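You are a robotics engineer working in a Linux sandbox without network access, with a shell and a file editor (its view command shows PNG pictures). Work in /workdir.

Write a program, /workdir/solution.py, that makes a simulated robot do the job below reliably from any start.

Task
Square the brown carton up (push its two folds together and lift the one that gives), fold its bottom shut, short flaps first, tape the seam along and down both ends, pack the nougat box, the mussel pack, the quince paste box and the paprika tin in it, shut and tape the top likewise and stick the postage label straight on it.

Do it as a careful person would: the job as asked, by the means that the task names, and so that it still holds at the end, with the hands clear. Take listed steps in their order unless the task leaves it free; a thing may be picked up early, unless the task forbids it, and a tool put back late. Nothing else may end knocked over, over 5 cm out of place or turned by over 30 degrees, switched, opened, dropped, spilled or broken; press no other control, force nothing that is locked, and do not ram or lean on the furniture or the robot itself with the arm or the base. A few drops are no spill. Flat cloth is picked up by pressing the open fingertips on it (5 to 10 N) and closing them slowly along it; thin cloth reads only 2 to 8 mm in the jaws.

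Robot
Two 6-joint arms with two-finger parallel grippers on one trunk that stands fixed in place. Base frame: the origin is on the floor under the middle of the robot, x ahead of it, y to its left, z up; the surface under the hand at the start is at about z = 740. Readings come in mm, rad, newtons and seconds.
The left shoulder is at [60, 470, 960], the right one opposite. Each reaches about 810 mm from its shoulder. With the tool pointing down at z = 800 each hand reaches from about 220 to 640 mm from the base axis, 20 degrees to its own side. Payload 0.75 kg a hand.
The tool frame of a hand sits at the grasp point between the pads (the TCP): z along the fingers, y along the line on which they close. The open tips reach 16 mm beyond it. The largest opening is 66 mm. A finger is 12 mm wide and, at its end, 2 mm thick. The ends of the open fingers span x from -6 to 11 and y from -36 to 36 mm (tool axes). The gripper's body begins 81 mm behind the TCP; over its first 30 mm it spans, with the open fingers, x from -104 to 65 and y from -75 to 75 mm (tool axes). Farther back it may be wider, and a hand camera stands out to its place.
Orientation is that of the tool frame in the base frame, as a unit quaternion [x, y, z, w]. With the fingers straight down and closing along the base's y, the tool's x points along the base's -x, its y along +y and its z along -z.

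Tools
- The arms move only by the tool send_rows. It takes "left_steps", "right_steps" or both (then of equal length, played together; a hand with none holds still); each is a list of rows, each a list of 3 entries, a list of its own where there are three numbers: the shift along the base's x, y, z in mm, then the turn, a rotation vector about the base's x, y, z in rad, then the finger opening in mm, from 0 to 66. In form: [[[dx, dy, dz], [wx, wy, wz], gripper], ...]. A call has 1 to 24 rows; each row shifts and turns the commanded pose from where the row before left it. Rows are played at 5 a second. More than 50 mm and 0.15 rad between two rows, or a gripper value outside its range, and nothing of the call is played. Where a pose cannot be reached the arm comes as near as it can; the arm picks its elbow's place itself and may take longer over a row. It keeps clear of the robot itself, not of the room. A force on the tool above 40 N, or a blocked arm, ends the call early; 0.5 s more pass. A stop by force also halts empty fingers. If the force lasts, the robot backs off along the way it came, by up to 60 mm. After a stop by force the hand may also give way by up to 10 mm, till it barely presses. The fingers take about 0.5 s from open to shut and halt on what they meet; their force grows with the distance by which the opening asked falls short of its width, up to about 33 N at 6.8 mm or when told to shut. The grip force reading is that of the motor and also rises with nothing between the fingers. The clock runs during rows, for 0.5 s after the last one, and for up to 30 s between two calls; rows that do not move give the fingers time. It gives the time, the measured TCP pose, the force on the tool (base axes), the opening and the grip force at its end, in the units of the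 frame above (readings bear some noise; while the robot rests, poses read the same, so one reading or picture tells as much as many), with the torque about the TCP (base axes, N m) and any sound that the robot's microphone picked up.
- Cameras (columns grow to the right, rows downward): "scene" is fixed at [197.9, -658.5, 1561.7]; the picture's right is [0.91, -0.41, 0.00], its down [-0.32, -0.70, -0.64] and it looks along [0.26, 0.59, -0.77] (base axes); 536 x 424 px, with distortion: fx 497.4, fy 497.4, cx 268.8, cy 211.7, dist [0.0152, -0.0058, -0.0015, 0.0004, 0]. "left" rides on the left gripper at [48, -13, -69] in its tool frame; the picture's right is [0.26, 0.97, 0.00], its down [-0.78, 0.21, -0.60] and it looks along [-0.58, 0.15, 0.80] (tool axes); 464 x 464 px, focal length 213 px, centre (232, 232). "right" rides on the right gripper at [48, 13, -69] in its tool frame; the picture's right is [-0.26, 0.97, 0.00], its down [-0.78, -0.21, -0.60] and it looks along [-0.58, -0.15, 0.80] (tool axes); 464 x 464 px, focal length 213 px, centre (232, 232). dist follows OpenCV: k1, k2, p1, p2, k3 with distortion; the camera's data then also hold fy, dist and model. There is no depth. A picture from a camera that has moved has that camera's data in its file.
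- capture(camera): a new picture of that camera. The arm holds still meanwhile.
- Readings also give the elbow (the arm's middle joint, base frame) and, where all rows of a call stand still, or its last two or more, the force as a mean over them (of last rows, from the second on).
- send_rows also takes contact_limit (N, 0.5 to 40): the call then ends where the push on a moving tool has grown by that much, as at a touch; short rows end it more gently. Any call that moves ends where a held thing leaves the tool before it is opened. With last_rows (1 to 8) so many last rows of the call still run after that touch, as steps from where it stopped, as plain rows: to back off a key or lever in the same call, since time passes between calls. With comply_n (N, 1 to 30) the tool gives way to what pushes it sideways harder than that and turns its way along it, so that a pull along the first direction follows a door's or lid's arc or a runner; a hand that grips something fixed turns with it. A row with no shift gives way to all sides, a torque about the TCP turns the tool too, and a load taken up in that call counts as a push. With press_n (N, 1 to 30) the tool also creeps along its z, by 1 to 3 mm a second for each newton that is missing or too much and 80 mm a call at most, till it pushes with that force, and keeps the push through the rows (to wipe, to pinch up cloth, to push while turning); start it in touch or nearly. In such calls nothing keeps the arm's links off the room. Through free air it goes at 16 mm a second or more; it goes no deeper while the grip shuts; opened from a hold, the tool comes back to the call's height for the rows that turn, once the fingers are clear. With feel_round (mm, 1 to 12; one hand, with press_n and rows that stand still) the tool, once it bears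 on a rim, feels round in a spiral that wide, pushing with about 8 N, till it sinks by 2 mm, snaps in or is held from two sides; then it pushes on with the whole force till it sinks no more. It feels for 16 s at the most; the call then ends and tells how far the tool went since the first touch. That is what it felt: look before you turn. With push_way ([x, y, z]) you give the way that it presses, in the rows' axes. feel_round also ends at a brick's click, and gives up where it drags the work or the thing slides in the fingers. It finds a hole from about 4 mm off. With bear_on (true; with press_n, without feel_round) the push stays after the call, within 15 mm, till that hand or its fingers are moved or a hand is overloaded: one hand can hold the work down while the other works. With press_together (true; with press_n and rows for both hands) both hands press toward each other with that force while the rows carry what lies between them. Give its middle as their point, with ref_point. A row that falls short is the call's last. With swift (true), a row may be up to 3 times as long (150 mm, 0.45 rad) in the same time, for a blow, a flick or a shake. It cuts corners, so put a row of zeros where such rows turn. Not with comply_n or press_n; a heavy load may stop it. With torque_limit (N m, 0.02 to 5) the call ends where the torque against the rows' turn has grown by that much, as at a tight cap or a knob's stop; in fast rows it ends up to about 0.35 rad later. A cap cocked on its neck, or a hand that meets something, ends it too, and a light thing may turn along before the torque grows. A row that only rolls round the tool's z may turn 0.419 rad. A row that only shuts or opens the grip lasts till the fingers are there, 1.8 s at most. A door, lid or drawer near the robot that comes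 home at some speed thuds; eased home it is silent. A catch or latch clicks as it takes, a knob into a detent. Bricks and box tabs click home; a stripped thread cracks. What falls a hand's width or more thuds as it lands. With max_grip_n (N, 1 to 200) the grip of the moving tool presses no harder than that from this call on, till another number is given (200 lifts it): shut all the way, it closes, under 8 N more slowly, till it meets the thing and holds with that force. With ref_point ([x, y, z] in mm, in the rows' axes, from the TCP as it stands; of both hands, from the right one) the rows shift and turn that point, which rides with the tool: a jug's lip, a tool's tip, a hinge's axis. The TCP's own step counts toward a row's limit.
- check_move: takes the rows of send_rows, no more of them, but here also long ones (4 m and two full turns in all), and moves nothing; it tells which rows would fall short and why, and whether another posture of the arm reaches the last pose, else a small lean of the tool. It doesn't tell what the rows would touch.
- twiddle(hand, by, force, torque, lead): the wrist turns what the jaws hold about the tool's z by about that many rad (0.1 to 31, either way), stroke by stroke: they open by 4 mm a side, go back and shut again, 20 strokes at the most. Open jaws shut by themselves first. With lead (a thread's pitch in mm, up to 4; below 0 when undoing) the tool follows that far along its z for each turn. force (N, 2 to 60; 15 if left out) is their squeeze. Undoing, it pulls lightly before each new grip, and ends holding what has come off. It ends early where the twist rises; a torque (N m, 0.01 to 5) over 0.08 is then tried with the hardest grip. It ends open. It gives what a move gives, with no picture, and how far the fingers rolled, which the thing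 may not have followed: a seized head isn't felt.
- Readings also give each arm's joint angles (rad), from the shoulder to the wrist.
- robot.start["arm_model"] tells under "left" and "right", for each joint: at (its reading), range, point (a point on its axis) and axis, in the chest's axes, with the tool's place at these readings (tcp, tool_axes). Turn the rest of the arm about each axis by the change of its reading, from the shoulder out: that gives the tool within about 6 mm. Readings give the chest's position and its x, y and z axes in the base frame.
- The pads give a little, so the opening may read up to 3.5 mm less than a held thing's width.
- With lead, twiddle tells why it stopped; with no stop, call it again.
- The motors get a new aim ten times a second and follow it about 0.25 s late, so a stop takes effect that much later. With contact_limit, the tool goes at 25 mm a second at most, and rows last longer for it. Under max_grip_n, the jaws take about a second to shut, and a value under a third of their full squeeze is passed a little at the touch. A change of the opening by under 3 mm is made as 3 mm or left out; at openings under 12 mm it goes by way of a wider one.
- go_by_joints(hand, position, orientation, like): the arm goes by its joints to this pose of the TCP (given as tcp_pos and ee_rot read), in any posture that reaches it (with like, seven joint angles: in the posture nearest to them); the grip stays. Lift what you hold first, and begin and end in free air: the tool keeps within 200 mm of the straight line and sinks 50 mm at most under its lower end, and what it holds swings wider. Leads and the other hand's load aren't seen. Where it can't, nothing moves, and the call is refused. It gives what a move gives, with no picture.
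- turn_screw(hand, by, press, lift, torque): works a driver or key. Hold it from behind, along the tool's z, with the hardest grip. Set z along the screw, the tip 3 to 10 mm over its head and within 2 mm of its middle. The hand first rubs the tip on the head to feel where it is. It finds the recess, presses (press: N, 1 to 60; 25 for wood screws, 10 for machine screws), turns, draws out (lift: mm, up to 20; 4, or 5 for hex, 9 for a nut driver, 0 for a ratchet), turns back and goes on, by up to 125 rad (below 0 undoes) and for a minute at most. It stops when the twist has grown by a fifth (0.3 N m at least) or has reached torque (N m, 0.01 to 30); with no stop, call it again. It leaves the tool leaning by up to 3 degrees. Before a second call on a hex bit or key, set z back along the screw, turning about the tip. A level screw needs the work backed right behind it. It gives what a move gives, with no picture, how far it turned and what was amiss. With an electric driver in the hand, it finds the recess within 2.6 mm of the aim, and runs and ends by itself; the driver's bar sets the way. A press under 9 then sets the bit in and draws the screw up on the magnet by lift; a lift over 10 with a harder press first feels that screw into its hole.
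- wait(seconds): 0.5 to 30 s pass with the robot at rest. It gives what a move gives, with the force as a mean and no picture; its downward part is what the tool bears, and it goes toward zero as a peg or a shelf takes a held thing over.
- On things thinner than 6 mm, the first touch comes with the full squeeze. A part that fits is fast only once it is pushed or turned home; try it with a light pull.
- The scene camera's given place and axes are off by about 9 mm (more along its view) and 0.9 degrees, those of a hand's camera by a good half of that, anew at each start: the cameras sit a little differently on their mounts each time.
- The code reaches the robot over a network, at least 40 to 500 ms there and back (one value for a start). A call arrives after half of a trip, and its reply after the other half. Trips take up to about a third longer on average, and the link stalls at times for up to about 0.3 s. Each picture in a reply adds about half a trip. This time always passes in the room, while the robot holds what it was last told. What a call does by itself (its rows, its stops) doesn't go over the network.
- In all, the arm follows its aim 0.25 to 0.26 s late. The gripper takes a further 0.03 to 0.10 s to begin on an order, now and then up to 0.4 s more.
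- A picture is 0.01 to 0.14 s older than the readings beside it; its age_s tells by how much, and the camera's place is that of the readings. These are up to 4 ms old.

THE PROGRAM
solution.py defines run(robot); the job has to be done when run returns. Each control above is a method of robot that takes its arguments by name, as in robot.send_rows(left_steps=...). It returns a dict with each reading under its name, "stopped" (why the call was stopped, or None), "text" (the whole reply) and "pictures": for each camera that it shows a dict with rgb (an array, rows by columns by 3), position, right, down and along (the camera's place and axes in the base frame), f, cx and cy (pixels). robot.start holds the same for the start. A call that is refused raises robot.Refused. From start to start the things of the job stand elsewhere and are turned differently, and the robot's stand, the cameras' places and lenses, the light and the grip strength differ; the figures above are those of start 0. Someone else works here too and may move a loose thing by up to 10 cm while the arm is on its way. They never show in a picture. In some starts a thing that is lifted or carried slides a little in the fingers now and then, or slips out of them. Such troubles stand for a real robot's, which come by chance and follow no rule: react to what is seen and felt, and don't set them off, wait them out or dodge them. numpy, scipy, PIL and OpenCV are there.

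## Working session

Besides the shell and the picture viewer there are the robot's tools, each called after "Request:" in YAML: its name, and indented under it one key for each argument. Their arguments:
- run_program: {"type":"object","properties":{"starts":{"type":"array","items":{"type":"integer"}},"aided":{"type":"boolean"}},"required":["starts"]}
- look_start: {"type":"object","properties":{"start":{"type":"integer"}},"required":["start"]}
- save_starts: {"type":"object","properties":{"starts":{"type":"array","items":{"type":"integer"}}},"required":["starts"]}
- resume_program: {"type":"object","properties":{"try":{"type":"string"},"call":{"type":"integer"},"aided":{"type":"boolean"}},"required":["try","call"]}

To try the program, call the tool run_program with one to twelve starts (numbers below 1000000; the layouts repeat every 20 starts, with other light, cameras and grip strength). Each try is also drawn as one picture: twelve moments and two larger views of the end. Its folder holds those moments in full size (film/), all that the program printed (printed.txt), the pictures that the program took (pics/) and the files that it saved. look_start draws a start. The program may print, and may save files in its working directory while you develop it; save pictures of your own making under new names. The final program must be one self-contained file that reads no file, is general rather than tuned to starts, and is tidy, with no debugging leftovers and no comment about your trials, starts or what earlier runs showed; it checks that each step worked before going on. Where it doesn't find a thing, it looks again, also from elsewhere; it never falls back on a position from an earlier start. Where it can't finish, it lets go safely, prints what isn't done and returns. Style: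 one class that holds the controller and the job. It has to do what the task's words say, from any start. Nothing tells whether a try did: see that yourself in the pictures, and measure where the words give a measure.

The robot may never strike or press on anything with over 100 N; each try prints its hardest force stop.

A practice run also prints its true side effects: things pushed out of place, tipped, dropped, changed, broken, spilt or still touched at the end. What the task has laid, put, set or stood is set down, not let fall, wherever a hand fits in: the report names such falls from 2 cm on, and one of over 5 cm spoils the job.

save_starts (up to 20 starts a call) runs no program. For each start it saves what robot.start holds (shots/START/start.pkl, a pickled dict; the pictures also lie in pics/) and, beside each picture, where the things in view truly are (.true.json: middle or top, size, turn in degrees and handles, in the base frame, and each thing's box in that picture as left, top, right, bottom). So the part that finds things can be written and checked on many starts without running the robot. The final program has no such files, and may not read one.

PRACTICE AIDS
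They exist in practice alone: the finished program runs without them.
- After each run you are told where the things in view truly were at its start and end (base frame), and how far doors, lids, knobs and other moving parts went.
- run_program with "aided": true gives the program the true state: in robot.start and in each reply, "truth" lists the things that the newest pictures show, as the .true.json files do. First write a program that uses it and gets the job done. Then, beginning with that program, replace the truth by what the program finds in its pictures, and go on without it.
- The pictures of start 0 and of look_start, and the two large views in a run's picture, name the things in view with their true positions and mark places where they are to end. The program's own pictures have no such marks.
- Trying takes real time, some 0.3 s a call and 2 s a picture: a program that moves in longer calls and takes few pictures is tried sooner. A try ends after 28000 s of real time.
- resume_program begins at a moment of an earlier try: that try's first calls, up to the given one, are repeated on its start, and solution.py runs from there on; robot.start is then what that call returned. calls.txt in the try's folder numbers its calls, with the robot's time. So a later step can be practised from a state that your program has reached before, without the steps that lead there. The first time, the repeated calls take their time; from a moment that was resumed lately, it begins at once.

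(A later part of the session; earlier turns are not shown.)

```bash
cd /workdir && cat src/30_eyes.py src/35_handling.py
```

```text
    # ------------------------------------------------------------------ looking

    def view(self, camera, picture):
        """A picture with its camera's data, and with the parts that show the robot's arms marked."""
        focal, centre = vec(picture["f"], picture.get("fy", picture["f"])), vec(picture["cx"], picture["cy"])
        pos, rot = vec(*picture["position"]), np.column_stack([picture[axis] for axis in ("right", "down", "along")])
        view = Record(camera=camera, rgb=picture["rgb"], focal=focal, centre=centre, mount=(pos, rot))
        inside = np.ones(view.rgb.shape[:2], np.float32)
        if "dist" in picture:
            lens = np.array([[focal[0], 0, centre[0]], [0, focal[1], centre[1]], [0, 0, 1]]), vec(*picture["dist"])
            view.rgb, inside = cv2.undistort(view.rgb, *lens), cv2.erode(cv2.undistort(inside, *lens), np.ones((7, 7)))
        if camera in SIDE:
            tool_pos, tool_rot = self.read_pose(camera)
            view.mount, view.joints = ((pos - tool_pos) @ tool_rot, tool_rot.T @ rot), self.reading(camera)
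        view.pos, view.rot = true_camera(view, self.errors[camera])
        balls = []
        for hand in SIDE:
            centres, radii, _ = self.balls(hand, self.joints(hand), self.gap(hand))
            upper_arm = np.linspace(shoulder(hand), links(hand, self.joints(hand))[0], 8)
            balls += [np.column_stack([centres, 1.05 * radii + 3]), np.insert(upper_arm, 3, 55, axis=1)]
        balls = np.vstack(balls)
        view.clear = open_sight(view, balls[:, :3], balls[:, 3]) * (inside > 0.99)
        return self.develop(view) if self.white else view

    def develop(self, view):
        view.pos, view.rot = true_camera(view, self.errors[view.camera])
        white, gain = self.white[view.camera]
        view.tone = (tones(view.rgb) - white) * gain
        view.edges = edge_fields(view)
        return view

    def snapshot(self, camera):
        return self.view(camera, self.call("capture", camera=camera)["pictures"][camera])

    def camera_poses(self, hand, eye, rot):
        """The tool poses that put a hand's camera at places."""
        rot = rot @ self.mount[hand][1].T
        return eye - rot @ self.mount[hand][0], rot

    def peek(self, hand, target, azimuth, elevation=55.0, distance=300.0):
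        """Takes a picture of target from about that side of it and that far off."""
        aside, higher, roll = grid([-40, -20, 0, 20, 40], [-12, 0, 12, 24], np.arange(0, 360, 30))
        ways = tilted(np.maximum(90 - elevation - higher, 5), azimuth + aside + 180)
        rot = frame(ways, x=np.cross(ways, Z)) @ spin(Z, roll) @ spin(-X, 16)
        pos, rot = self.camera_poses(hand, target - distance * ways, rot)
        stroke = self.choose(hand, pos[:, None], rot[:, None], np.abs(aside) / 30 + np.abs(higher) / 15, 40, 15)
        self.begin(stroke, busy=self.pushing())
        return self.snapshot(hand)

    def look(self, target, attempt=0, hands=SIDE, distance=300.0):
        """Pictures of a place from the hands that are free and can get there, and from the scene camera."""
        views = []
        for hand in hands:
            if hand not in self.held and not self.push[hand].any():
                azimuth = 180 + SIDE[hand] * (55, 100, 20)[attempt % 3]
                try:
                    views.append(self.peek(hand, target, azimuth, (55, 62, 70)[attempt % 3], distance))
                except RuntimeError:
                    continue
        return views + [self.snapshot("scene")]

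    def survey(self):
        """Looks all over the table, and learns from the pictures how the joints and the cameras are off."""
        self.world["unknown table"] = box((600, 0, TABLE + 40), (2000, 2400, 170))
        self.world["unknown back"] = box((800, 0, TABLE + 110), (400, 2400, 330))
        for hand in SIDE:
            self.mount[hand] = self.view(hand, self.robot.start["pictures"][hand]).mount
            self.by_joints(hand, self.joints(hand))
        self.rest("right")
        views = []
        for hand in SIDE:
            for *eye, x, y, roll in SURVEY[hand]:
                rot = frame(vec(x, y, TABLE) - eye, y=-X) @ spin(Z, roll)
                self.travel(hand, inverse(hand, *self.camera_poses(hand, vec(*eye), rot)))
                views.append(self.snapshot(hand))
            self.rest(hand)
        views.append(self.snapshot("scene"))
        self.errors = calibrate(views, matches(views))
        self.offset = {hand: self.errors[hand][:6] for hand in SIDE}
        self.white = {camera: colour_cast([v for v in views if v.camera == camera]) for camera in CAMERAS}
        del self.world["unknown table"], self.world["unknown back"]
        self.map_table([self.develop(view) for view in views])

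    def map_table(self, views):
        """Finds everything on the table."""
        def find(shape, low, high, z, yaws, tries=4):
            return search(shape, views, low, high, self.table + z, np.arange(*yaws), tries)

        shapes = {name: solid(*GOODS[name]) for name in GOODS}
        fits = {name: find(shape, (180, -250), (720, 500), TRAY, (0, 180, 15)) for name, shape in shapes.items()}
        heights = [refine(shapes[name], fit.place, views, True, 1).place[2] - TRAY for name, fit in fits.items()]
        shapes["label"], shapes["gun"] = label_shape(), gun_shape()
        fits["label"] = find(shapes["label"], (180, -250), (720, 500), TRAY + FEEDER[2], (0, 360, 12))
        heights += [refine(shapes["label"], fits["label"].place, views, True, 1).place[2] - TRAY - FEEDER[2]] * 2
        fits["gun"] = find(shapes["gun"], (250, -850), (680, -250), TRAY + 29, (0, 360, 10))
        self.table = np.median(heights)
        self.world["table"] = box((600, 0, self.table - 50), (2000, 2400, 100))
        for name, fit in fits.items():
            fit = refine(shapes[name], fit.place + (self.table - TABLE) * vec(0, 0, 1, 0), views, first=1)
            self.note(name, shapes[name], fit.place)
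        middle = np.mean([self.things[name].place[:2] for name in (*GOODS, "label")], 0)
        for name, size, near in (("board of goods", (235, 330, TRAY), middle),
                                 ("board of gun", (330, 160, TRAY), self.things["gun"].place[:2])):
            place = find(tray_shape(size), near - 60, near + 60, 0, (0, 180, 6), 8).place
            self.world[name] = box(place[:3] + TRAY / 2 * Z, size, spin(Z, place[3]))
        basin = find(tray_shape((220, 300, 70), "yellow"), (600, -600), (950, 500), 0, (-30, 30, 6))
        if basin.edge > 0.25:
            for name, size in (("basin", (225, 305, 75)), ("basin cloth", (170, 200, 120))):
                self.world[name] = box(basin.place[:3] + size[2] / 2 * Z, size, spin(Z, basin.place[3]))
        leaflet = find(leaflet_shape(), (480, -600), (850, 300), 0, (-30, 30, 5))
        if leaflet.edge > 0.3:
            self.world["leaflet"] = leaflet_box(leaflet.place)
        self.table_edge = find(table_edge_shape(), (100, -200), (400, -199), 0, (0, 1)).place[0]
        self.place_flat(find(flat_shape(), (250, -550), (680, 150), 0, (0, 360, 6)))

    def note(self, name, shape, place):
        """Records where a thing is."""
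        self.things[name] = Record(shape=shape, place=place)
        pos, rot = place[:3], spin(Z, place[3])
        if name == "gun":
            self.world.update(gun_boxes(pos, rot))
        elif name == "label":
            self.world["label"] = box(pos, (*LABEL, 1), rot)
            if pos[2] < self.table + TRAY + FEEDER[2] + 8:
                self.world["feeder"] = box(pos + rot @ vec(26, 0, -FEEDER[2] / 2), FEEDER, rot)
        else:
            self.world[name] = box(pos + shape.boxes[0].centre, 2 * shape.boxes[0].half, rot)

    def grounded(self, name, place):
        """A thing's place, with the height of what it lies on there."""
        if name == "label":
            return place
        floors = [self.world["board of goods"], self.world["board of gun"]]
        raised = self.within(place) or any(box_distance(b, vec(*place[:2], b.centre[2])) < 0 for b in floors)
        return vec(*place[:2], self.table + TRAY * raised + 29 * (name == "gun"), place[3])

    def within(self, place):
        """Whether a place lies, seen from above, within the standing carton's walls."""
        off = np.abs((place[:3] - self.carton.pos) @ self.carton.rot[:, ::2])
        return self.carton.rot[2, 1] > 0.9 and (off < (LENGTH / 2, WIDTH / 2)).all()

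    def spot(self, name, views, fell_at=None):
        """Finds a thing again in some views, where it was or not far off; gives how far it has moved, or None."""
        thing = self.things[name]
        fit = changed(refine(thing.shape, thing.place, views), shape=thing.shape)
        if fit.edge < 0.5 or fit.colour < 0.1:
            near, span = (thing.place[:2], 130) if fell_at is None else (fell_at[:2], 190)
            for shape in sides_up(*GOODS[name]) if name in GOODS and fell_at is not None else [thing.shape]:
                other = search(shape, views, near - span, near + span, thing.place[2], np.arange(0, 360, 12))
                other = changed(refine(shape, self.grounded(name, other.place), views), shape=shape)
                fit = max(fit, other, key=lambda fit: fit.score)
        if fit.edge < 0.38 or fit.colour < 0.1 or fit.score < 0.55:
            return None
        self.note(name, fit.shape, fit.place)
        return norm(fit.place[:2] - thing.place[:2]) + abs(wrap(fit.place[3] - thing.place[3], 180))

    def find_again(self, name, fell_at=None):
        """Looks for a thing from one side after another until it is found."""
        views = []
        for attempt in range(4):
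            near = self.things[name].place[:3] if fell_at is None else vec(*fell_at[:2], self.table)
            views += self.look(near, attempt, distance=300 + 30 * attempt)
            if self.spot(name, views, near if attempt else fell_at) is not None:
                return
        raise RuntimeError(f"the {name} is not to be found")

    def imagine(self, carton):
        self.world.update(carton_boxes(carton))
        for name, b in self.inside.items():
            self.world["carton with " + name] = box(carton.pos + carton.rot @ b.centre, 2 * b.half, carton.rot @ b.rot)

    def believe(self, carton):
        self.carton = carton
        self.imagine(carton)

    def place_flat(self, fit):
        self.believe(Record(pos=fit.place[:3] + BOARD * Z, rot=spin(Z, fit.place[3]), angle=0.0, flaps=np.zeros((2, 4))))

    def see_flat(self):
        """Finds the carton while it lies flat; tells whether it does."""
        near, views = self.carton.pos[:2], []
        for attempt in range(2):
            views += self.look(vec(*near, self.table), attempt, distance=340)
            yaws = heading(self.carton.rot[:, 0]) + np.arange(-48, 49, 6)
            fit = search(flat_shape(), views, near - 130, near + 130, self.table, yaws)
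            if fit.edge > 0.42 and fit.colour > 0.2:
                self.place_flat(fit)
                return True
        return False

    def see_carton(self, guess=None, hands=SIDE, **freedom):
        """Finds the carton, which should be much like the guess."""
        self.believe(set_on(guess or self.carton, self.table))
        views = []
        for attempt, (reach, swing) in enumerate(((64 if len(self.taped) > 1 else 24, 12), (72, 28))):
            views += self.look(self.carton.pos + 30 * Z, attempt, hands, 320)
            carton = self.match_carton([self.carton], views, reach=reach, swing=swing, **freedom)
            if carton.score > (LIKELY if attempt else SURE):
                self.believe(carton)
                return carton
        raise RuntimeError("the carton is not as it should be")

    def check_carton(self, views):
        """Raises an error if the views show the carton elsewhere than it is thought to be.

        Where a closer look has just put the carton back at the same place, that counts.
        """
        def differ(one, other):
            return norm(carton_points(one) - carton_points(other)).mean() > 9

        carton = self.match_carton([self.carton], views, reach=0, swing=0)
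        if carton.score < LIKELY and (self.doubted is None or differ(self.doubted, self.carton)):
            other = self.match_carton([self.carton], views, reach=104, swing=20)
            carton = other if other.score > carton.score + 0.1 else carton
        if carton.score > SURE and differ(carton, self.carton):
            self.doubted = self.carton
            self.believe(carton)
            raise RuntimeError("the carton has moved")

    def see_anyhow(self, before):
        """Finds the carton when it may be as it was before a step, or as it should be after it, or have fallen."""
        guesses = [self.carton] + [before] * (before is not self.carton)
        if any(guess.angle < 60 and abs(guess.rot[2, 1]) < 0.5 for guess in guesses) and self.see_flat():
            return
        guesses = [set_on(changed(guess, angle=max(guess.angle, 45.0)), self.table) for guess in guesses]
        fallen = [set_on(way, self.table) for way in tipped(guesses[-1])]
        freedom = dict(loose={BOTTOM, TOP} - self.taped, shear=20 * (before.flaps[BOTTOM].max() < 60))
        self.world["carton somewhere"] = box(before.pos, (300, 300, 2 * (self.table + 250 - before.pos[2])))
        views = []
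        try:
            for attempt, (reach, swing) in enumerate(((48, 12), (96, 28), (136, 44))):
                views += self.look(before.pos * [1, 1, 0] + (self.table + 100) * Z, attempt, distance=360)
                best = self.match_carton(guesses, views, reach=reach, swing=swing, **freedom)
                if attempt and best.score < SURE:
                    other = self.match_carton(fallen, views, reach=reach, swing=swing)
                    best = other if other.score > best.score + 0.04 else best
                if best.score > (SURE, SURE, LIKELY)[attempt]:
                    self.believe(best)
                    return
        finally:
            del self.world["carton somewhere"]
        raise RuntimeError("the carton is not to be found")

    def match_carton(self, guesses, views, **freedom):
        """The best fit near any of the guesses; one that wants the bottom's tape where none shows counts less."""
        fits = [fit_carton(guess, views, **freedom) for guess in guesses]
        return max((changed(fit, score=fit.score - 0.15 * (BOTTOM in self.sealed and bare_seam(fit, views))) for fit in fits),
                   key=lambda fit: fit.score)

    # ------------------------------------------------------------------ taking things and letting go
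    # A stroke that takes a thing begins: over it, close to it, at it, lifted a little, lifted clear.

    def approach(self, name, plan):
        """Brings a hand close to a thing, with a last look on the way; gives the stroke that plan made for it."""
        for _ in range(4):
            stroke = plan()
            self.begin(stroke, busy=self.pushing())
            moved = self.spot(name, [self.snapshot(stroke.hand)])
            if moved is None:
                self.find_again(name)
            elif moved < 15:
                stroke, before = plan(), stroke
                if stroke.hand == before.hand and np.abs(stroke.q[0] - before.q[0]).max() < 0.6:
                    self.trace([stroke], [1])
                    self.settle(stroke.hand, tolerance=1.5)
                    return stroke
        raise RuntimeError(f"the {name} cannot be got at")

    def set_about(self, *strokes):
        """Takes hands to the starts of strokes at the carton, and makes sure that it has stayed where it was."""
        self.begin(*strokes)
        self.settle(*(stroke.hand for stroke in strokes))
        self.check_carton([self.snapshot(camera) for camera in CAMERAS])

    def pinch_flap(self):
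        self.set_grip("right", 0, max_grip_n=200)
        if not 0.8 < self.gap("right") < 8:
            self.set_grip("right", 36)
            raise RuntimeError("the flap was missed")

    def grasp(self, name, stroke, width, force, balls):
        """Goes on to a thing, grips it and lifts it."""
        hand = stroke.hand
        self.trace([stroke], [2], 10)
        if norm(self.pose(hand)[0] - stroke.pos[2]) > 9:
            raise RuntimeError(f"the fingers did not get round the {name}")
        self.settle(hand)
        self.set_grip(hand, 0, 5, max_grip_n=force)
        if abs(self.gap(hand) - width) > 4.5:
            self.set_grip(hand, stroke.opening)
            raise RuntimeError(f"the {name} was missed")
        self.held[hand], self.load[hand] = name, balls
        self.homes.setdefault(name, (stroke, self.things[name]))
        self.world = {key: b for key, b in self.world.items() if not key.startswith(name)}
        self.trace([stroke], [3], 6)
        self.trace([stroke], [4], 15)

    def let_go(self, hand, opening):
        self.homes.pop(self.held[hand])
        self.set_grip(hand, opening, 4)
        self.unload(hand)

    def unload(self, hand):
        self.load[hand], self.point[hand] = np.zeros((0, 4)), TIP
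        return self.held.pop(hand)

    def put_back(self, hand):
        """Sets what a hand holds down where it was taken from."""
        name = self.held[hand]
        stroke, thing = self.homes[name]
        self.travel(hand, stroke.q[4], pace=0.7)
        self.trace([stroke], [3])
        self.settle(hand)
        self.glide({hand: [(stroke.pos[2] - 3 * Z, stroke.rot[2])]}, 6)
        self.let_go(hand, stroke.opening)
        self.note(name, thing.shape, thing.place)
        self.trace([stroke], [1, 0])

    def withdraw(self, hand):
        """Stops a hand pushing or pinching, and backs it off by the freest way."""
        if self.push[hand].any():
            self.press({hand: np.zeros(3)}, 2)
        if hand not in self.held:
            self.point[hand] = TIP
        if hand not in self.held and self.gap(hand) > 1.5 and self.grip[hand] < OPEN:
            self.set_grip(hand, min(self.gap(hand) + 25, OPEN))
        pos, rot = self.goal(hand)
        if self.clearance(hand, self.joints(hand)) > 30:
            return
        back = -rot[:, 2]
        ways = unit(np.array([Z, back, Z + back, Z + 2 * back * [1, 1, 0], 3 * Z + back]))
        q = inverse(hand, pos + ways[:, None] * np.linspace(5, 70, 14)[:, None], np.broadcast_to(rot, (5, 14, 3, 3)),
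                    self.aim[hand][4] + self.offset[hand][4] < 0)
        room = self.clearance(hand, np.nan_to_num(q))
        merit = np.where(np.isnan(q).any((1, 2)), -np.inf, (room + 4 * np.minimum(room, 0)).mean(-1) + 6 * ways[:, 2])
        self.shift(hand, 70 * ways[np.argmax(merit)], step=15)

    def free_hands(self):
        """Gets both hands clear and empty; gives the things that have slipped from them, and where."""
        lost = [(self.tip(hand), self.unload(hand)) for hand in list(self.held)
                if self.held[hand] != "label" and self.gap(hand) < 10]
        for step in (self.withdraw, self.withdraw, self.put_back):
            for hand in ("right", "left"):
                if step == self.withdraw or hand in self.held:
                    with suppress(*self.troubles):
                        step(hand)
        return lost

    def attempt(self, step, *arguments):
        """Tries a step; where it fails, frees the hands and looks how things stand."""
        before, readings = self.carton, self.now
        try:
            step(*arguments)
        except self.troubles as trouble:
            print(f"{step.__name__}: {trouble}")
            if self.now is readings:
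                return
            for point, name in self.free_hands():
                self.find_again(name, point)
            self.see_anyhow(before)
```

```bash
cd /workdir && cat src/40_places.py src/50_square.py
```

```text
    # ------------------------------------------------------------------ finding room for the carton

    def room_for(self, points):
        """How far sets of points stay from the other things, and from hanging too far over the table's edge."""
        room = np.where(points[..., 2] < self.table + 15, points[..., 0] - self.table_edge + 40, 100)
        for name, b in self.world.items():
            if not name.startswith(("carton", "table")):
                room = np.minimum(room, box_distance(b, points))
        return room.min(-1)

    def strain(self, plan, carton):
        """How hard it would be to carry out a plan with the carton there."""
        room = self.room_for(carton_points(carton))
        self.imagine(carton)
        try:
            return sum(stroke.strain for stroke in plan(carton)) + 0.2 * max(25 - room, 0) if room > -3 else np.inf
        except RuntimeError:
            return np.inf
        finally:
            self.imagine(self.carton)

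    def best_place(self, plan, usual, spread):
        """The carton at the place (x, y, yaw) that suits a plan best, here or about the usual one, and the strain there."""
        points = carton_points(put_at(self.carton, 0, 0, 0))
        here = vec(*self.carton.pos[:2], usual[2] + wrap(heading(self.carton.rot[:, 0]) - usual[2], 180))
        best, least, spread = here, self.strain(plan, self.carton), vec(*spread)
        for turn_of_search in range(12):
            wide = np.isinf(least) or not turn_of_search
            places = self.rng.normal(size=(900, 3)) * spread * np.linspace(0, 1, 900)[:, None] ** 0.25
            places += np.array([usual, usual, here] * 300) if wide else best
            room = self.room_for(placed(points, np.insert(places, 2, 0, axis=1)))
            for place in places[room > 3][:40 if wide else 16]:
                strain = self.strain(plan, put_at(self.carton, *place))
                if strain < least:
                    best, least = place, strain
            spread = spread * (1 if np.isinf(least) else 0.6)
            if spread[1] < 8:
                break
        if np.isinf(least):
            raise RuntimeError("there is no room to work on the carton")
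        return best, least

    def bring(self, plan, move, usual, spread=(35, 60, 10), slack=2.5):
        """Moves the carton until it stands well for a plan."""
        place, least = self.best_place(plan, usual, spread)
        for attempt in range(7):
            if self.strain(plan, self.carton) < least + slack + attempt:
                return
            self.attempt(move, put_at(self.carton, *place))

    def reach_toward(self, plan, target):
        """Plans to move the carton to a target, or else as near as it can go; gives where to, and the strokes."""
        def to_go(carton):
            return norm(carton.pos - target.pos) + 150 * norm(rotvec(carton.rot @ target.rot.T))

        def room(carton):
            return min(self.room_for(carton_points(on_the_way(self.carton, carton, part))) for part in (0.25, 0.5, 0.75, 1))

        stops = [on_the_way(self.carton, target, part) for part in (1, 0.75, 0.5, 0.3)]
        stops += [put_at(stop, *vec(*stop.pos[:2], heading(stop.rot[:, 0])) + self.rng.normal(size=3) * (25, 25, 5))
                  for stop in stops * 12]
        least = min(room(self.carton), 2) - 2
        for there in sorted(stops, key=to_go):
            if to_go(there) < 0.85 * to_go(self.carton) and room(there) > least:
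                with suppress(RuntimeError):
                    return there, plan(self.carton, there)
        raise RuntimeError("the carton cannot be moved there")

    def plan_drag(self, carton, target, hands=SIDE):
        """A fingertip of each hand presses on top of the carton; the right one alone can shift it, but not turn it."""
        strokes, tops = [], [top_spots(on_the_way(carton, target, part)) for part in (0, 0, 0, 0.5, 1, 1)]
        off = tops[0] - tops[0].mean(0)
        cost = (norm(off).max() - norm(off)) / 60 if len(hands) > 1 else norm(off)
        for hand in hands:
            rot, tilt, _, _ = tool_options([5, 18, 28, 37, 46], heading(carton.pos - shoulder(hand)) + np.arange(-80, 81, 20))
            i, k = grid(np.arange(len(rot)), np.arange(len(off)))
            pos = np.stack([touching(top[k] + z * Z, Z, rot[i]) for top, z in zip(tops, (50, 8, 0, 0, 0, 60))], 1)
            strokes.append(self.choose(hand, pos, rot[i, None], tilt[i] / 15 + cost[k], 15, opening=0,
                                       touch=("table", "carton", "board"), beside=strokes and strokes[0]))
            taken = off[k[strokes[-1].index]]
            cost = np.where(norm(off - taken) > 100, norm(off + taken) / 50, np.inf)
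        return strokes

    def drag(self, target):
        """Slides the flat or the shut carton over the table under the fingertips."""
        try:
            there, strokes = self.reach_toward(self.plan_drag, target)
        except RuntimeError:
            there, strokes = self.reach_toward(lambda *ends: self.plan_drag(*ends, ["right"]),
                                               changed(target, rot=self.carton.rot))
        hands = [stroke.hand for stroke in strokes]
        self.set_about(*strokes)
        self.trace(strokes, [1])
        self.settle(*hands)
        self.trace(strokes, [2], 3, pushes=dict.fromkeys(hands, -(11 if self.inside else 5) * Z))
        self.trace(strokes, [3, 4], 8)
        self.believe(there)
        self.press(dict.fromkeys(hands, np.zeros(3)), 2)
        self.trace(strokes, [5])
        if there.angle < 20:
            self.see_anyhow(there)
        else:
            self.see_carton()

    def plan_carry(self, carton, target):
        end, poses, costs = upper_end(carton), [], []
        side, skew, roll = grid([-40, -20, 0, 20, 40], [-45, -30, -15, 0, 15, 30, 45], [0, 180])
        for index in (FRONT, BACK):
            path = []
            for part, lift, back in ((0, 0, 40), (0, 0, 0), (0, 6, 0), (0.33, 6, 0), (0.67, 6, 0), (1, 6, 0), (1, 0, 0),
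                                     (1, 0, 45)):
                f = flap(on_the_way(carton, target, part), end, index)
                rot = astride(f, skew, roll)
                pos = f.hinge + f.way * (FLAP - 12) + f.out * BOARD / 2 + np.outer(side, f.along)
                path.append((pos + lift * Z - back * rot[..., 2], rot))
            poses.append(stacked(path))
            costs.append(crowding("right", *path[1], carton) + np.abs(skew) / 30 + np.abs(side) / 30)
        pos, rot = map(np.concatenate, zip(*poses))
        return self.choose("right", pos, rot, np.concatenate(costs), opening=36, ignore=("carton",))

    def carry(self, target):
        """Moves the open carton by one of its long flaps."""
        there, stroke = self.reach_toward(self.plan_carry, target)
        self.set_about(stroke)
        self.trace([stroke], [1], 15)
        self.pinch_flap()
        self.trace([stroke], range(2, 7), 15)
        self.believe(there)
        self.set_grip("right", 36)
        self.trace([stroke], [7])
        self.see_carton(loose=[upper_end(there)], shear=10 * (there.flaps[BOTTOM].max() < 60))
    # ------------------------------------------------------------------ squaring the carton up

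    def plan_open(self, flat):
        """The left tips stop one fold and later its wall; a tip of the right hand pushes the other fold and lifts it."""
        along, across, _ = flat.rot.T
        fold = flat.pos * [1, 1, 0] + self.table * Z - ((LENGTH + WIDTH) / 2 + 10) * along
        tilt, aside, side, roll = grid([22, 24, 27], np.arange(-40, 41, 10), [-36, -18, 0, 18, 36], [0, 180])
        rot, raised = (frame(np.outer(np.tan(np.radians(lean)), along) + np.outer(np.tan(np.radians(aside)), across) - Z,
                             x=along) @ spin(Z, roll) for lean in (tilt, tilt * 0 + 33))
        left_side = np.outer(side, across)
        low = touching(fold + left_side, -along, rot) + touching(np.zeros(3), Z, rot) + rot @ TIP
        early, late, right_side, roll = grid([12, 18, 24], [25, 35, 45], [-36, 0, 36], [0, 180])
        left, right, cost = [], [], 0.0

        def pad(ahead, height, part):
            tool = frame(tilted(early + part * (late - early), heading(-along)), y=along)
            point = fold + ahead * along + np.outer(right_side, across) + height * Z
            right.append((point - tool @ (TIP + OPEN / 2 * Y), tool @ spin(Z, roll)))

        for ahead, height in ((377, 45), (377, 0), (352, 0)):
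            left.append((low + height * Z, rot))
            pad(ahead, height, 0)
        for angle, push, climb in ((13, 3, 0), (35, 3, 0), (55, 6, 0), (70, 6, 22), (85, 6, 42), (100, 6, 58), (85, 3, 58),
                                   (70, 0, 58), (52, -4, 58)):
            carton = self.opened(flat, angle)
            w = wall(carton, LEFT)
            point = w.middle + left_side + BOARD * w.out + (WIDTH / 2 - climb) * w.along
            left.append((touching(point, w.out, raised), raised) if climb else (low, rot))
            cost = np.maximum(cost, crowding("left", *left[-1], carton))
            way = vec(LENGTH + WIDTH * np.cos(np.radians(angle)), WIDTH * np.sin(np.radians(angle)))
            pad(*(way - push * unit(way) - (0, 5)), np.clip((angle - 14) / 50, 0, 1))
        left.append((left[-1][0] + 70 * Z - 30 * along, raised))
        pad(LENGTH + 135, 185, 1)
        cost = cost + np.abs(tilt - 24) / 3 + np.abs(aside) / 15 + np.abs(side) / 30
        limits = dict(want=12, least=0, touch=("table", "board"), ignore=("carton",))
        return [self.choose("left", *stacked(left), cost, opening=0, **limits),
                self.choose("right", *stacked(right), np.abs(early - 18) / 6 + np.abs(late - 35) / 15 + np.abs(right_side) / 30,
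                            **limits)]

    def opened(self, flat, angle=54.0):
        """The carton as it should lie once it is opened."""
        back = 10 + WIDTH / 2 * (1 - np.cos(np.radians(angle)))
        return set_on(changed(flat, pos=flat.pos - back * flat.rot[:, 0], angle=angle), self.table)

    def buckle(self, strokes, along, height):
        """Squeezes the folds together, the right hand at a height, and lifts one; tells whether the carton gave."""
        def squeeze(force):
            return {"left": force * along - 8 * Z, "right": -force * along}

        def span():
            return norm(self.tip("left") - self.tip("right"))

        right = strokes[1]
        right.pos[:, 2] += height - right.pos[2, 2]
        self.trace(strokes, [1], pushes=squeeze(0))
        self.trace(strokes, [2], 4)
        for _ in range(3):
            short = height - self.pose("right")[0][2]
            if abs(short) > 0.8:
                right.pos[:, 2] += short * (1 if short > 0 else 0.5)
                self.trace(strokes, [2, 2])
        self.press(squeeze(6))
        flat = span()
        for marks, force in (([3], 12), ([3] * 6, 22), ([4], 5)):
            self.trace(strokes, marks, 6.5, pushes=squeeze(force))
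            if self.pose("left")[0][2] > strokes[0].pos[2, 2] + 4.5:
                raise RuntimeError("the left tips went over the fold")
        if span() < flat - 8:
            return True
        self.trace(strokes, [2], 10, pushes=squeeze(0))
        return False

    def open_up(self):
        flat, strokes = self.carton, self.plan_open(self.carton)
        right, along = strokes[1], flat.rot[:, 0]
        self.set_about(*strokes)
        self.point["right"] = TIP + OPEN / 2 * Y * np.sign(along @ right.rot[1] @ Y)
        self.glide({s.hand: [(s.pos[1] + 10 * Z, s.rot[1]), (s.pos[1] - 6 * Z, s.rot[1])] for s in strokes}, 7)
        for stroke in strokes:
            stroke.pos[:, 2] += self.pose(stroke.hand)[0][2] - stroke.pos[1, 2]
        ground = right.pos[1, 2]
        if not any(self.buckle(strokes, along, ground + higher) for higher in (8.5, 7, 10, 5.5)):
            raise RuntimeError("the carton did not open")
        self.trace(strokes, [5], 7, pushes={"left": -8 * Z, "right": np.zeros(3)})
        if norm(self.pose("right")[0] - right.pos[5]) > 16:
            raise RuntimeError("the carton did not open far")
        self.trace(strokes, [6], 7, pushes={"left": np.zeros(3)})
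        self.trace(strokes, [7, 8], 7)
        self.call("wait", seconds=3)
        self.trace(strokes, range(9, 12), 7)
        self.believe(self.opened(flat))
        self.trace(strokes, [12])
        self.point["right"] = TIP
        self.see_carton(shear=30)

    def plan_stand(self, lying, target):
        """The right hand lifts the upper flap of the near end until the carton stands on its far end."""
        along = lying.rot[:, 0]
        far = flap(target, TOP, FRONT)
        pivot = far.hinge + FLAP * far.way
        side, skew, bend, roll = grid([-60, -30, 0, 30], np.arange(-75, 76, 15), [0, 10, 20, 30], [0, 180])
        start = turned(target, spin(along, 90), pivot)

        def pinch(carton, bend):
            f = flap(carton, BOTTOM, BACK, 0)
            rot = spin(f.along, bend)
            return (f.hinge + rot @ (f.way * (FLAP - 10) + f.out * BOARD / 2) + np.outer(side, f.along),
                    rot @ astride(f, skew, roll))

        pos, rot = pinch(lying, 0 * bend)[0], pinch(lying, bend)[1]
        path = [(pos - 45 * rot[..., 2], rot), (pos, rot), pinch(lying, bend)]
        for angle in (15, 30, 45, 60, 75, 90):
            carton = turned(target, spin(along, 90 - angle), pivot)
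            carton.pos = carton.pos + (lying.pos - start.pos) * max(1 - angle / 60, 0) + 10 * Z * (angle < 60)
            path.append(pinch(carton, bend * max(1 - angle / 45, 0)))
        path.append((path[-1][0] - 45 * path[-1][1][..., 2], path[-1][1]))
        cost = crowding("right", *path[1], lying) + crowding("right", *path[-2], target)
        cost += bend / 12 + np.abs(skew) / 50 + np.abs(side + 15) / 50
        return [self.choose("right", *stacked(path), cost, opening=44, ignore=("carton",))]

    def stood(self, lying):
        carton = set_on(turned(lying, spin(lying.rot[:, 0], -90)), self.table)
        return changed(carton, pos=carton.pos + X * (np.clip(carton.pos[0], self.table_edge + 120, 420) - carton.pos[0]))

    def stand_up(self):
        target = self.stood(self.carton)
        stroke, = self.plan_stand(self.carton, target)
        self.set_about(stroke)
        self.trace([stroke], [1], 15)
        self.trace([stroke], [2], 5, grips={"right": 14})
        self.pinch_flap()
        self.trace([stroke], range(3, 9), 15)
        self.believe(target)
        self.set_grip("right", 36)
        self.trace([stroke], [9])
        self.see_carton(shear=30)

    def plan_bend(self, carton):
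        """The right hand holds the back wall by its flap while the left one pushes the folds well past square."""
        angles = [carton.angle] * 2 + list(np.linspace(carton.angle, 150, 7)[1:]) + [115, 90, 72, 72]
        side, skew, roll = grid([-40, -20, 0, 20], [-30, -15, 0, 15, 30, 45], [0, 180])
        tilt, aside, left_roll = grid([40, 50, 60], [-30, -15, 0, 15, 30], [0, 180])
        right, left, right_cost, left_cost = [], [], 0.0, 0.0
        for j, angle in enumerate(angles):
            there, off = changed(carton, angle=angle), 45 * (j in (0, len(angles) - 1))
            f = flap(there, BOTTOM, BACK, 0)
            rot = astride(f, skew, roll)
            right.append((f.hinge + f.way * (FLAP - 16) + f.out * BOARD / 2 + np.outer(side, f.along)
                          - off * rot[..., 2], rot))
            f = flap(there, BOTTOM, LEFT, 0)
            rot = frame(tilted(tilt, heading(carton.rot[:, 0] - f.out) + aside), x=-Z) @ spin(Z, left_roll)
            point = f.hinge + 35 * f.way + 36 * f.along + f.out * (BOARD + 10 * (j < 2 or j > 9)) + off * (Z + 0.4 * f.out)
            left.append((touching(point, f.out, rot), rot))
            if j in (1, 4, 7):
                right_cost = np.maximum(right_cost, crowding("right", *right[-1], there))
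                left_cost = np.maximum(left_cost, crowding("left", *left[-1], there))
        right = self.choose("right", *stacked(right), right_cost + np.abs(skew - 10) / 30 + np.abs(side + 20) / 40,
                            opening=36, ignore=("carton",))
        left = self.choose("left", *stacked(left), left_cost + np.abs(tilt - 50) / 15 + np.abs(aside) / 30,
                           opening=0, ignore=("carton",), beside=right)
        return [right, left]

    def bend_square(self):
        strokes = self.plan_bend(self.carton)
        self.set_about(*strokes)
        self.trace(strokes, [1], 15)
        self.pinch_flap()
        self.trace(strokes, range(2, 8), 8)
        self.call("wait", seconds=5)
        self.trace(strokes, range(8, 11), 10)
        self.believe(changed(self.carton, angle=76.0))
        self.set_grip("right", 36)
        self.trace(strokes, [11])
        self.see_carton(shear=20, loose=[BOTTOM])

    def square_up(self):
        def whole_plan(flat):
            lying = self.opened(flat)
            return self.plan_open(flat) + self.plan_stand(lying, self.stood(lying))

        for _ in range(12):
            if self.carton.angle < 20 and self.carton.rot[2, 2] > 0.9:
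                self.bring(whole_plan, self.drag, (420, -230, -75), (45, 70, 20))
                self.attempt(self.open_up)
            elif self.carton.rot[2, 1] > -0.9:
                self.attempt(self.stand_up)
            elif self.carton.angle < 68:
                self.bring(self.plan_bend, self.carry, (*self.carton.pos[:2], heading(self.carton.rot[:, 0])))
                self.attempt(self.bend_square)
            else:
                return
        raise RuntimeError("the carton does not stand square")
```

```bash
cd /workdir && cat src/60_shut.py
```

```text
    # ------------------------------------------------------------------ shutting and taping an end

    def plan_crease(self, carton, index):
        """One finger sweeps a short flap in; then both pinch it against its wall, so that it stays down."""
        end = upper_end(carton)
        upright, start = flap(carton, end, index, 0), min(carton.flaps[end, index], 50)
        axis = np.cross(upright.way, -upright.out)
        side, skew, late_skew, roll = grid([-15, 0, 15], [-20, 0, 20], [-30, -15, 0, 15, 30], [0, 180])
        path, gaps = [], []

        def add(point, tilt, gap, skew, flank=0):
            rot, normal = spin(axis, tilt) @ astride(upright, skew, roll), spin(axis, tilt) @ upright.out
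            across = gap / 2 + 0.37 * flank + 2 * (flank > 0)
            path.append((point + np.outer(side, upright.along) + across * normal - (TIP[2] - flank) * rot[..., 2], rot))
            gaps.append(gap)

        for more, least, above, outside in ((0, -90, 45, 6), (0, -90, 10, 6), (10, 12, -8, 0), (20, 30, -8, 0),
                                            (22, 48, -6, 0), (24, 60, -4, 0)):
            f = flap(carton, end, index, max(start + more, least))
            add(f.hinge + BOARD * f.out + FLAP * f.way + above * Z + outside * upright.out, 42, OPEN, skew, 22)
        for angle, tilt, part, spare in ((75, 28, 0, 30), (90, 10, 0.3, 30), (105, -8, 0.7, 30), (122, -20, 1, 12),
                                         (137, -25, 1, 3), (152 if end == BOTTOM else 148, -25, 1, 0)):
            f = flap(carton, end, index, angle)
            point = f.hinge + BOARD * f.out + (50 if angle < 100 else 46) * f.way
            gap = ((upright.hinge - point) @ upright.out + BOARD + spare) / np.cos(np.radians(tilt))
            add(point - 3 * Z * (angle < 110), tilt, min(OPEN, gap), skew + part * (late_skew - skew))
        for above, tilt in ((-5, -15), (25, -8), (85, -8)):
            add(upright.hinge - 40 * upright.out + above * Z, tilt, OPEN, late_skew)
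        pos, rot = stacked(path)
        stroke = self.choose("right", pos, rot, (np.abs(skew) + np.abs(late_skew)) / 20 + np.abs(side) / 30, 14, -5,
                             opening=55, ignore=(f"carton flap {end}{index}",), touch=("carton wall",))
        return changed(stroke, gaps=gaps, opening=OPEN)

    def knead(self, stroke, mark):
        """Goes on to a waypoint while the fingers close on a flap that slides between them."""
        for _ in range(3):
            try:
                self.trace([stroke], [mark], 8, grips={"right": stroke.gaps[mark]})
                return
            except RuntimeError as stop:
                if "left the tool" not in str(stop):
                    raise

    def crease(self, index):
        stroke, end = self.plan_crease(self.carton, index), upper_end(self.carton)
        self.set_about(stroke)
        self.trace([stroke], [1])
        self.settle("right")
        self.trace([stroke], range(2, 9), 8)
        for j in (9, 10, 11):
            self.knead(stroke, j)
        self.call("wait", seconds=4)
        self.trace([stroke], [12], 10, grips={"right": OPEN})
        self.trace([stroke], [13, 14])
        before = self.carton
        self.see_carton(changed(folded(before, end, {index: 88}), angle=88.0), loose=[end], shear=10 * (before.flaps[BOTTOM].max() < 60))

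    def plan_fold(self, carton):
        """Both hands lay the long flaps down together; the left one then goes on to hold them at the seam."""
        end, (top, ahead, left), strokes = upper_end(carton), lid(carton), []
        for hand, tilts, turns, best in (("left", [45, 52, 60, 68], [0, 15, 30], 60), ("right", [35, 45, 55], [-30, -15, 0], 45)):
            index, inward = long_sides(carton)[hand], heading(SIDE[hand] * left)
            rot, tilt, azimuth, _ = tool_options(tilts, inward + vec(*turns))
            start = min(carton.flaps[end, index], 60)
            pos = [on_flap(flap(carton, end, index, angle), 1, rot) - 4 * Z * (angle == 90)
                   for angle in np.r_[start - 20, start - 20, np.linspace(start, 90, 10)]]
            pos[0] = pos[0] - 50 * rot[..., 2] + 20 * Z
            if hand == "left":
                pos.append(pos[-1] + 13 * Z)
                pos += [touching(top - 50 * ahead + aside * left + above * Z, Z, rot)
                        for aside, above in ((-18, 11), (-18, 0), (-18, 17), (52, 17), (52, 0), (80, 60))]
            else:
                pos.append(pos[-1] + 90 * Z - 40 * left)
            strokes.append(self.choose(hand, np.stack(pos, 1), rot[:, None], np.abs(tilt - best) / 10 + np.abs(azimuth - inward) / 40,
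                                       12, 0, opening=0, ignore=(f"carton flap {end}",), touch=("carton wall",)))
        return strokes

    def fold_and_hold(self):
        """Shuts the long flaps and leaves the left hand bearing on them; gives that hand's stroke."""
        end, (left, right) = upper_end(self.carton), self.plan_fold(self.carton)
        self.set_about(right, left)
        self.trace([left, right], [1], 20)
        self.trace([left, right], range(2, 12), 10, pushes=dict.fromkeys(SIDE, -3 * Z))
        self.press({"right": -16 * Z})
        self.trace([left], [12, 13, 14], 10)
        self.press({"left": -ANCHOR * Z, "right": np.zeros(3)})
        self.believe(changed(folded(self.carton, end, dict.fromkeys(range(4), 90)), angle=90.0))
        self.trace([right], [12])
        carton = self.see_carton(loose={end} - self.taped, hands=["right"])
        if carton.flaps[end, [FRONT, BACK]].min() < 72:
            raise RuntimeError("the long flaps did not shut")
        self.believe(folded(carton, end, dict.fromkeys(range(4), 90)))
        return left

    def plan_gun(self):
        place = self.things["gun"].place
        aside, veer, nod = grid(np.arange(-8, 9, 2), [-15, 0, 15], [-15, 0, 15])
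        path = [(placed(GUN_GRIP, place) + vec(*off),
                 spin(Z, place[3] + aside + part * veer) @ spin(Y, part * nod) @ gun_hold())
                for off, part in (((-10, 0, 100), 1), ((-3, 0, 40), 0), ((0, 0, 0), 0), ((0, 0, 20), 0), ((0, 0, 120), 1))]
        return self.choose("right", *stacked(path), np.abs(aside) / 1.5 + (np.abs(veer) + np.abs(nod)) / 15, least=-20,
                           opening=60, touch=("gun", "board of gun"))

    def take_gun(self):
        self.grasp("gun", self.approach("gun", self.plan_gun), 22, 200, gun_load())
        self.point["right"] = (ROLLER - GUN_GRIP) @ gun_hold()

    def plan_tape(self, carton):
        marks = [(HALF_LONG + 40, 40, 0), (HALF_LONG + 30, -60, 0), (HALF_LONG + 12, 0, 0), (30, 12, 15), (-10, 12, 28),
                 (-40, 12, 42), (-70, 12, 52), (-HALF_LONG, 12, 61), (-HALF_LONG - 18, -38, 61), (-HALF_LONG - 12, -38, 48),
                 (-HALF_LONG - 35, -34, 40)]
        pos, rot = (np.array([column]) for column in zip(*(gun_pose(carton, *mark) for mark in marks)))
        load, self.load["right"] = self.load["right"], gun_load()
        try:
            return self.choose("right", pos, rot, least=-5, opening=22, ignore=("carton", "gun"))
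        finally:
            self.load["right"] = load

    def roll_to(self, *marks, step=8.0, push=None):
        """Moves the gun's roller through marks along the seam, above the lid and of lean; gives what was heard."""
        self.heard = ""
        self.glide({"right": [gun_pose(self.carton, *mark) for mark in marks]}, step,
                   pushes=None if push is None else {"right": -push * Z})
        return self.heard

    def lay_tape(self, holding):
        """Rolls the tape up the far wall, along the seam and down the near wall, and cuts it there.

        The arm and the grip give way, so the roller is led to lie well within the walls. It meets
        the near wall below the flap's crease, where it would catch.
        """
        edge, (top, ahead, _) = HALF_LONG, lid(self.carton)
        self.begin(self.plan_tape(self.carton), busy=("left",))
        self.roll_to((edge + 30, -57, 0), step=20)
        self.settle("right")
        self.roll_to((edge + 14, -57, 0), (edge - 15, -47, 0), step=4)
        self.roll_to((edge - 15, 8, 0), (edge - 15, 16, 2))
        for above in (24, 30, 36, 42):
            self.roll_to((edge - 20, above, 4), step=4)
            if (self.tip("right") - top) @ ahead < edge - 15 and self.gap("right") < 22.4:
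                break
        self.roll_to((edge - 30, above, 6))
        self.roll_to((edge - 32, 9, 8), step=4, push=6)
        if "rip" in self.roll_to((30, 9, 15), step=12):
            self.taped.add(upper_end(self.carton))
        self.press({"left": np.zeros(3)}, 2)
        self.trace([holding], [15, 16, 17], 12)
        self.press({"left": -ANCHOR * Z}, 3)
        self.roll_to((-10, 9, 28), (-40, 9, 42), (18 - edge, 9, 58), step=12, push=5)
        self.roll_to((-edge, 9, 61), step=5, push=1)
        self.roll_to((-edge - 18, 9, 61), (-edge - 18, -10, 61), step=5, push=0)
        self.roll_to((7 - edge, -10, 61), step=4)
        self.roll_to((7 - edge, -34, 61), (10 - edge, -34, 48), (-edge - 35, -30, 40))
        self.shift("right", vec(-10, 0, 110))
        self.press({"left": np.zeros(3)}, 2)
        self.trace([holding], [18])

    def tape_cover(self):
        """The shares of the seam's halves and of the tops of the end walls that show tape."""
        top, ahead, left = lid(self.carton)
        shares = []
        for way in (1, -1):
            view = self.peek("right", top + way * HALF_LONG * ahead, heading(way * ahead - 0.7 * left), 40, 200)
            for line in (top + np.outer(way * np.linspace(5, HALF_LONG - 5, 12), ahead),
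                         top + way * HALF_LONG * ahead - np.outer(np.linspace(9, 34, 6), Z)):
                pixels = project(view, line + np.outer([-6, 0, 6, -58, 58], left)[:, None])
                known, warmth = sample(view.clear, pixels) > 0.99, sample(view.tone, pixels)[..., 1:].sum(-1)
                card = np.median(warmth[3:][known[3:]]) if known[3:].any() else sum(COLOURS["card"][0][1:])
                shares.append((warmth[:3][known[:3]] > card + 0.09).mean() if known[:3].any() else 1.0)
        return shares

    def seal(self):
        holding = self.fold_and_hold()
        for tries_left in (2, 1, 0):
            try:
                self.take_gun()
                break
            except RuntimeError:
                if not tries_left or not self.push["left"].any():
                    raise
                self.withdraw("right")
        self.lay_tape(holding)
        self.put_back("right")
        self.see_carton()
        if min(self.tape_cover()) < 0.7:
            raise RuntimeError("the tape does not reach down both ends")
        self.sealed.add(upper_end(self.carton))

    def shut(self, end):
        """Folds an end shut, short flaps first, and tapes it."""
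        def begun():
            return self.carton.flaps[end, [FRONT, BACK]].max() > 25

        def whole_plan(carton):
            down = folded(changed(carton, angle=90.0), end, {LEFT: 88, RIGHT: 88})
            self.imagine(down)
            strokes = [self.plan_tape(down), *self.plan_fold(down)]
            if not begun():
                strokes += [self.plan_crease(folded(down, end, {index: 0}), index) for index in (RIGHT, LEFT)]
            shut = folded(down, end, dict.fromkeys(range(4), 90))
            if end == BOTTOM:
                return strokes + self.plan_turn(shut)
            return strokes + [Record(strain=min(self.strain(lambda k: [self.plan_label(k)], shut), 12) / 2)]

        self.bring(whole_plan, self.carry, (375, -165, -20))
        for _ in range(10):
            flaps = self.carton.flaps[end]
            if self.strain(whole_plan, self.carton) == np.inf:
                self.bring(whole_plan, self.drag if flaps[[FRONT, BACK]].min() > 75 else self.carry, (375, -165, -20))
            elif not begun() and flaps[[RIGHT, LEFT]].min() < 78:
                self.attempt(self.crease, RIGHT if flaps[RIGHT] < 78 else LEFT)
            else:
                self.attempt(self.seal)
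            if end in self.sealed:
                return
        raise RuntimeError("the end is not shut and taped")

    # ------------------------------------------------------------------ turning the carton over

    def plan_turn(self, carton):
        """The hands squeeze the long walls; the right one rolls the carton over about the left one's tip."""
        across = carton.rot[:, 2] * np.sign(carton.rot[1, 2])
        ahead, first = np.cross(across, Z), 0 if carton.rot[2, 1] < -0.7 else 90
        ways = [-1, 1] if first == 0 else [np.sign(np.cross(carton.rot[:, 1], Z) @ across)]
        middle = carton.pos + 8 * carton.rot[:, 1]
        marks = [(middle + 60 * Z, 30, first), (middle, 12, first), (middle, 0, first)]
        for angle in range(first, 181, 15):
            rolled = set_on(turned(carton, spin(across, ways[0] * (angle - first))), self.table + 12)
            height = max((rolled.pos + 8 * rolled.rot[:, 1])[2], self.table + np.interp(angle, (90, 180), (148, 120)))
            marks.append((middle * [1, 1, 0] + height * Z, 0, angle))
        low = marks[-1][0] - 66 * Z
        marks += [(low, 0, 180), (low + 30 * Z, 14, 180), (low + 75 * Z, 40, 180)]
        rot, tilt, azimuth, _ = tool_options([35, 45, 55, 65], heading(-across) + vec(-15, 0, 15, 30))
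        pos = np.stack([touching(centre + (HALF_WIDE + off) * across, across, rot) for centre, off, _ in marks], 1)
        left = self.choose("left", pos, rot[:, None], np.abs(tilt - 55) / 10 + np.abs(azimuth - heading(-across)) / 30,
                           opening=0, ignore=("carton",))
        early, late, aside, way, roll = grid([15, 25, 35], [25, 35, 45], [-20, 0, 20], ways, [0, 180])
        path = []
        for centre, off, angle in marks:
            tips = spin(across, way * angle) @ ahead
            dip = np.tan(np.radians((early if angle < 90 else late) * abs(np.cos(np.radians(angle)))))
            fingers = across - np.outer(dip, Z) + np.outer(np.tan(np.radians(aside * np.sin(np.radians(angle)))), ahead)
            rot = frame(fingers - tips * (fingers * tips).sum(-1, keepdims=True), y=tips) @ spin(Z, roll)
            path.append((touching(centre - (HALF_WIDE + off) * across, -across, rot, OPEN), rot))
        pos, rot = stacked(path)
        right = self.choose("right", pos, rot, (early + late + np.abs(aside)) / 20, ignore=("carton",))
        return [left, changed(right, axis=across * way[right.index], angle=180 - first)]

    def roll_over(self):
        start, strokes = self.carton, self.plan_turn(self.carton)
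        across, last = start.rot[:, 2] * np.sign(start.rot[1, 2]), len(strokes[0].pos) - 1
        self.set_about(*strokes)
        self.trace(strokes, [1])
        self.settle(*SIDE)
        self.trace(strokes, [2], 5)
        self.press({hand: 18 * SIDE[hand] * across for hand in SIDE})
        for stroke in strokes:
            stroke.pos += across * ((self.pose(stroke.hand)[0] - self.goal(stroke.hand)[0]) @ across)
        self.believe(set_on(turned(start, spin(strokes[1].axis, strokes[1].angle)), self.table))
        for j in range(3, last - 2):
            self.trace(strokes, [j], 12)
            if sum(SIDE[h] * (self.pose(h)[0] - self.goal(h)[0]) @ across for h in SIDE) > 22:
                self.press({hand: np.zeros(3) for hand in SIDE})
                self.glide({h: [(self.goal(h)[0] - 30 * SIDE[h] * across, self.goal(h)[1])] for h in SIDE})
                raise RuntimeError("the carton slid from the hands")
        self.lower(strokes[0].pos[last - 2, 2])
        self.press({hand: np.zeros(3) for hand in SIDE})
        self.trace(strokes, [last - 1, last])
        self.see_carton(loose=[TOP])

    def lower(self, lowest):
        """Lowers both hands until the table takes what they hold; fingers driven on down a wall would jam."""
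        def held_up():
            return vec(*(self.pose(hand)[0][2] - self.goal(hand)[0][2] for hand in SIDE))

        def down(by, **options):
            self.glide({hand: [(self.goal(hand)[0] - by * Z, self.goal(hand)[1])] for hand in SIDE}, 4, **options)

        down(8, pushes={hand: 0.7 * self.push[hand] for hand in SIDE})
        free = held_up()
        while self.goal("left")[0][2] > lowest and (held_up() - free).min() < 3 and (held_up() - free).max() < 7:
            free = np.minimum(free, held_up())
            down(4)

    def turn_over(self):
        for _ in range(5):
            if self.carton.rot[2, 1] > 0.9:
                return
            if self.strain(self.plan_turn, self.carton) == np.inf:
                self.bring(self.plan_turn, self.drag, (375, -165, -10))
            self.attempt(self.roll_over)
        raise RuntimeError("the carton does not stand on its bottom")
```

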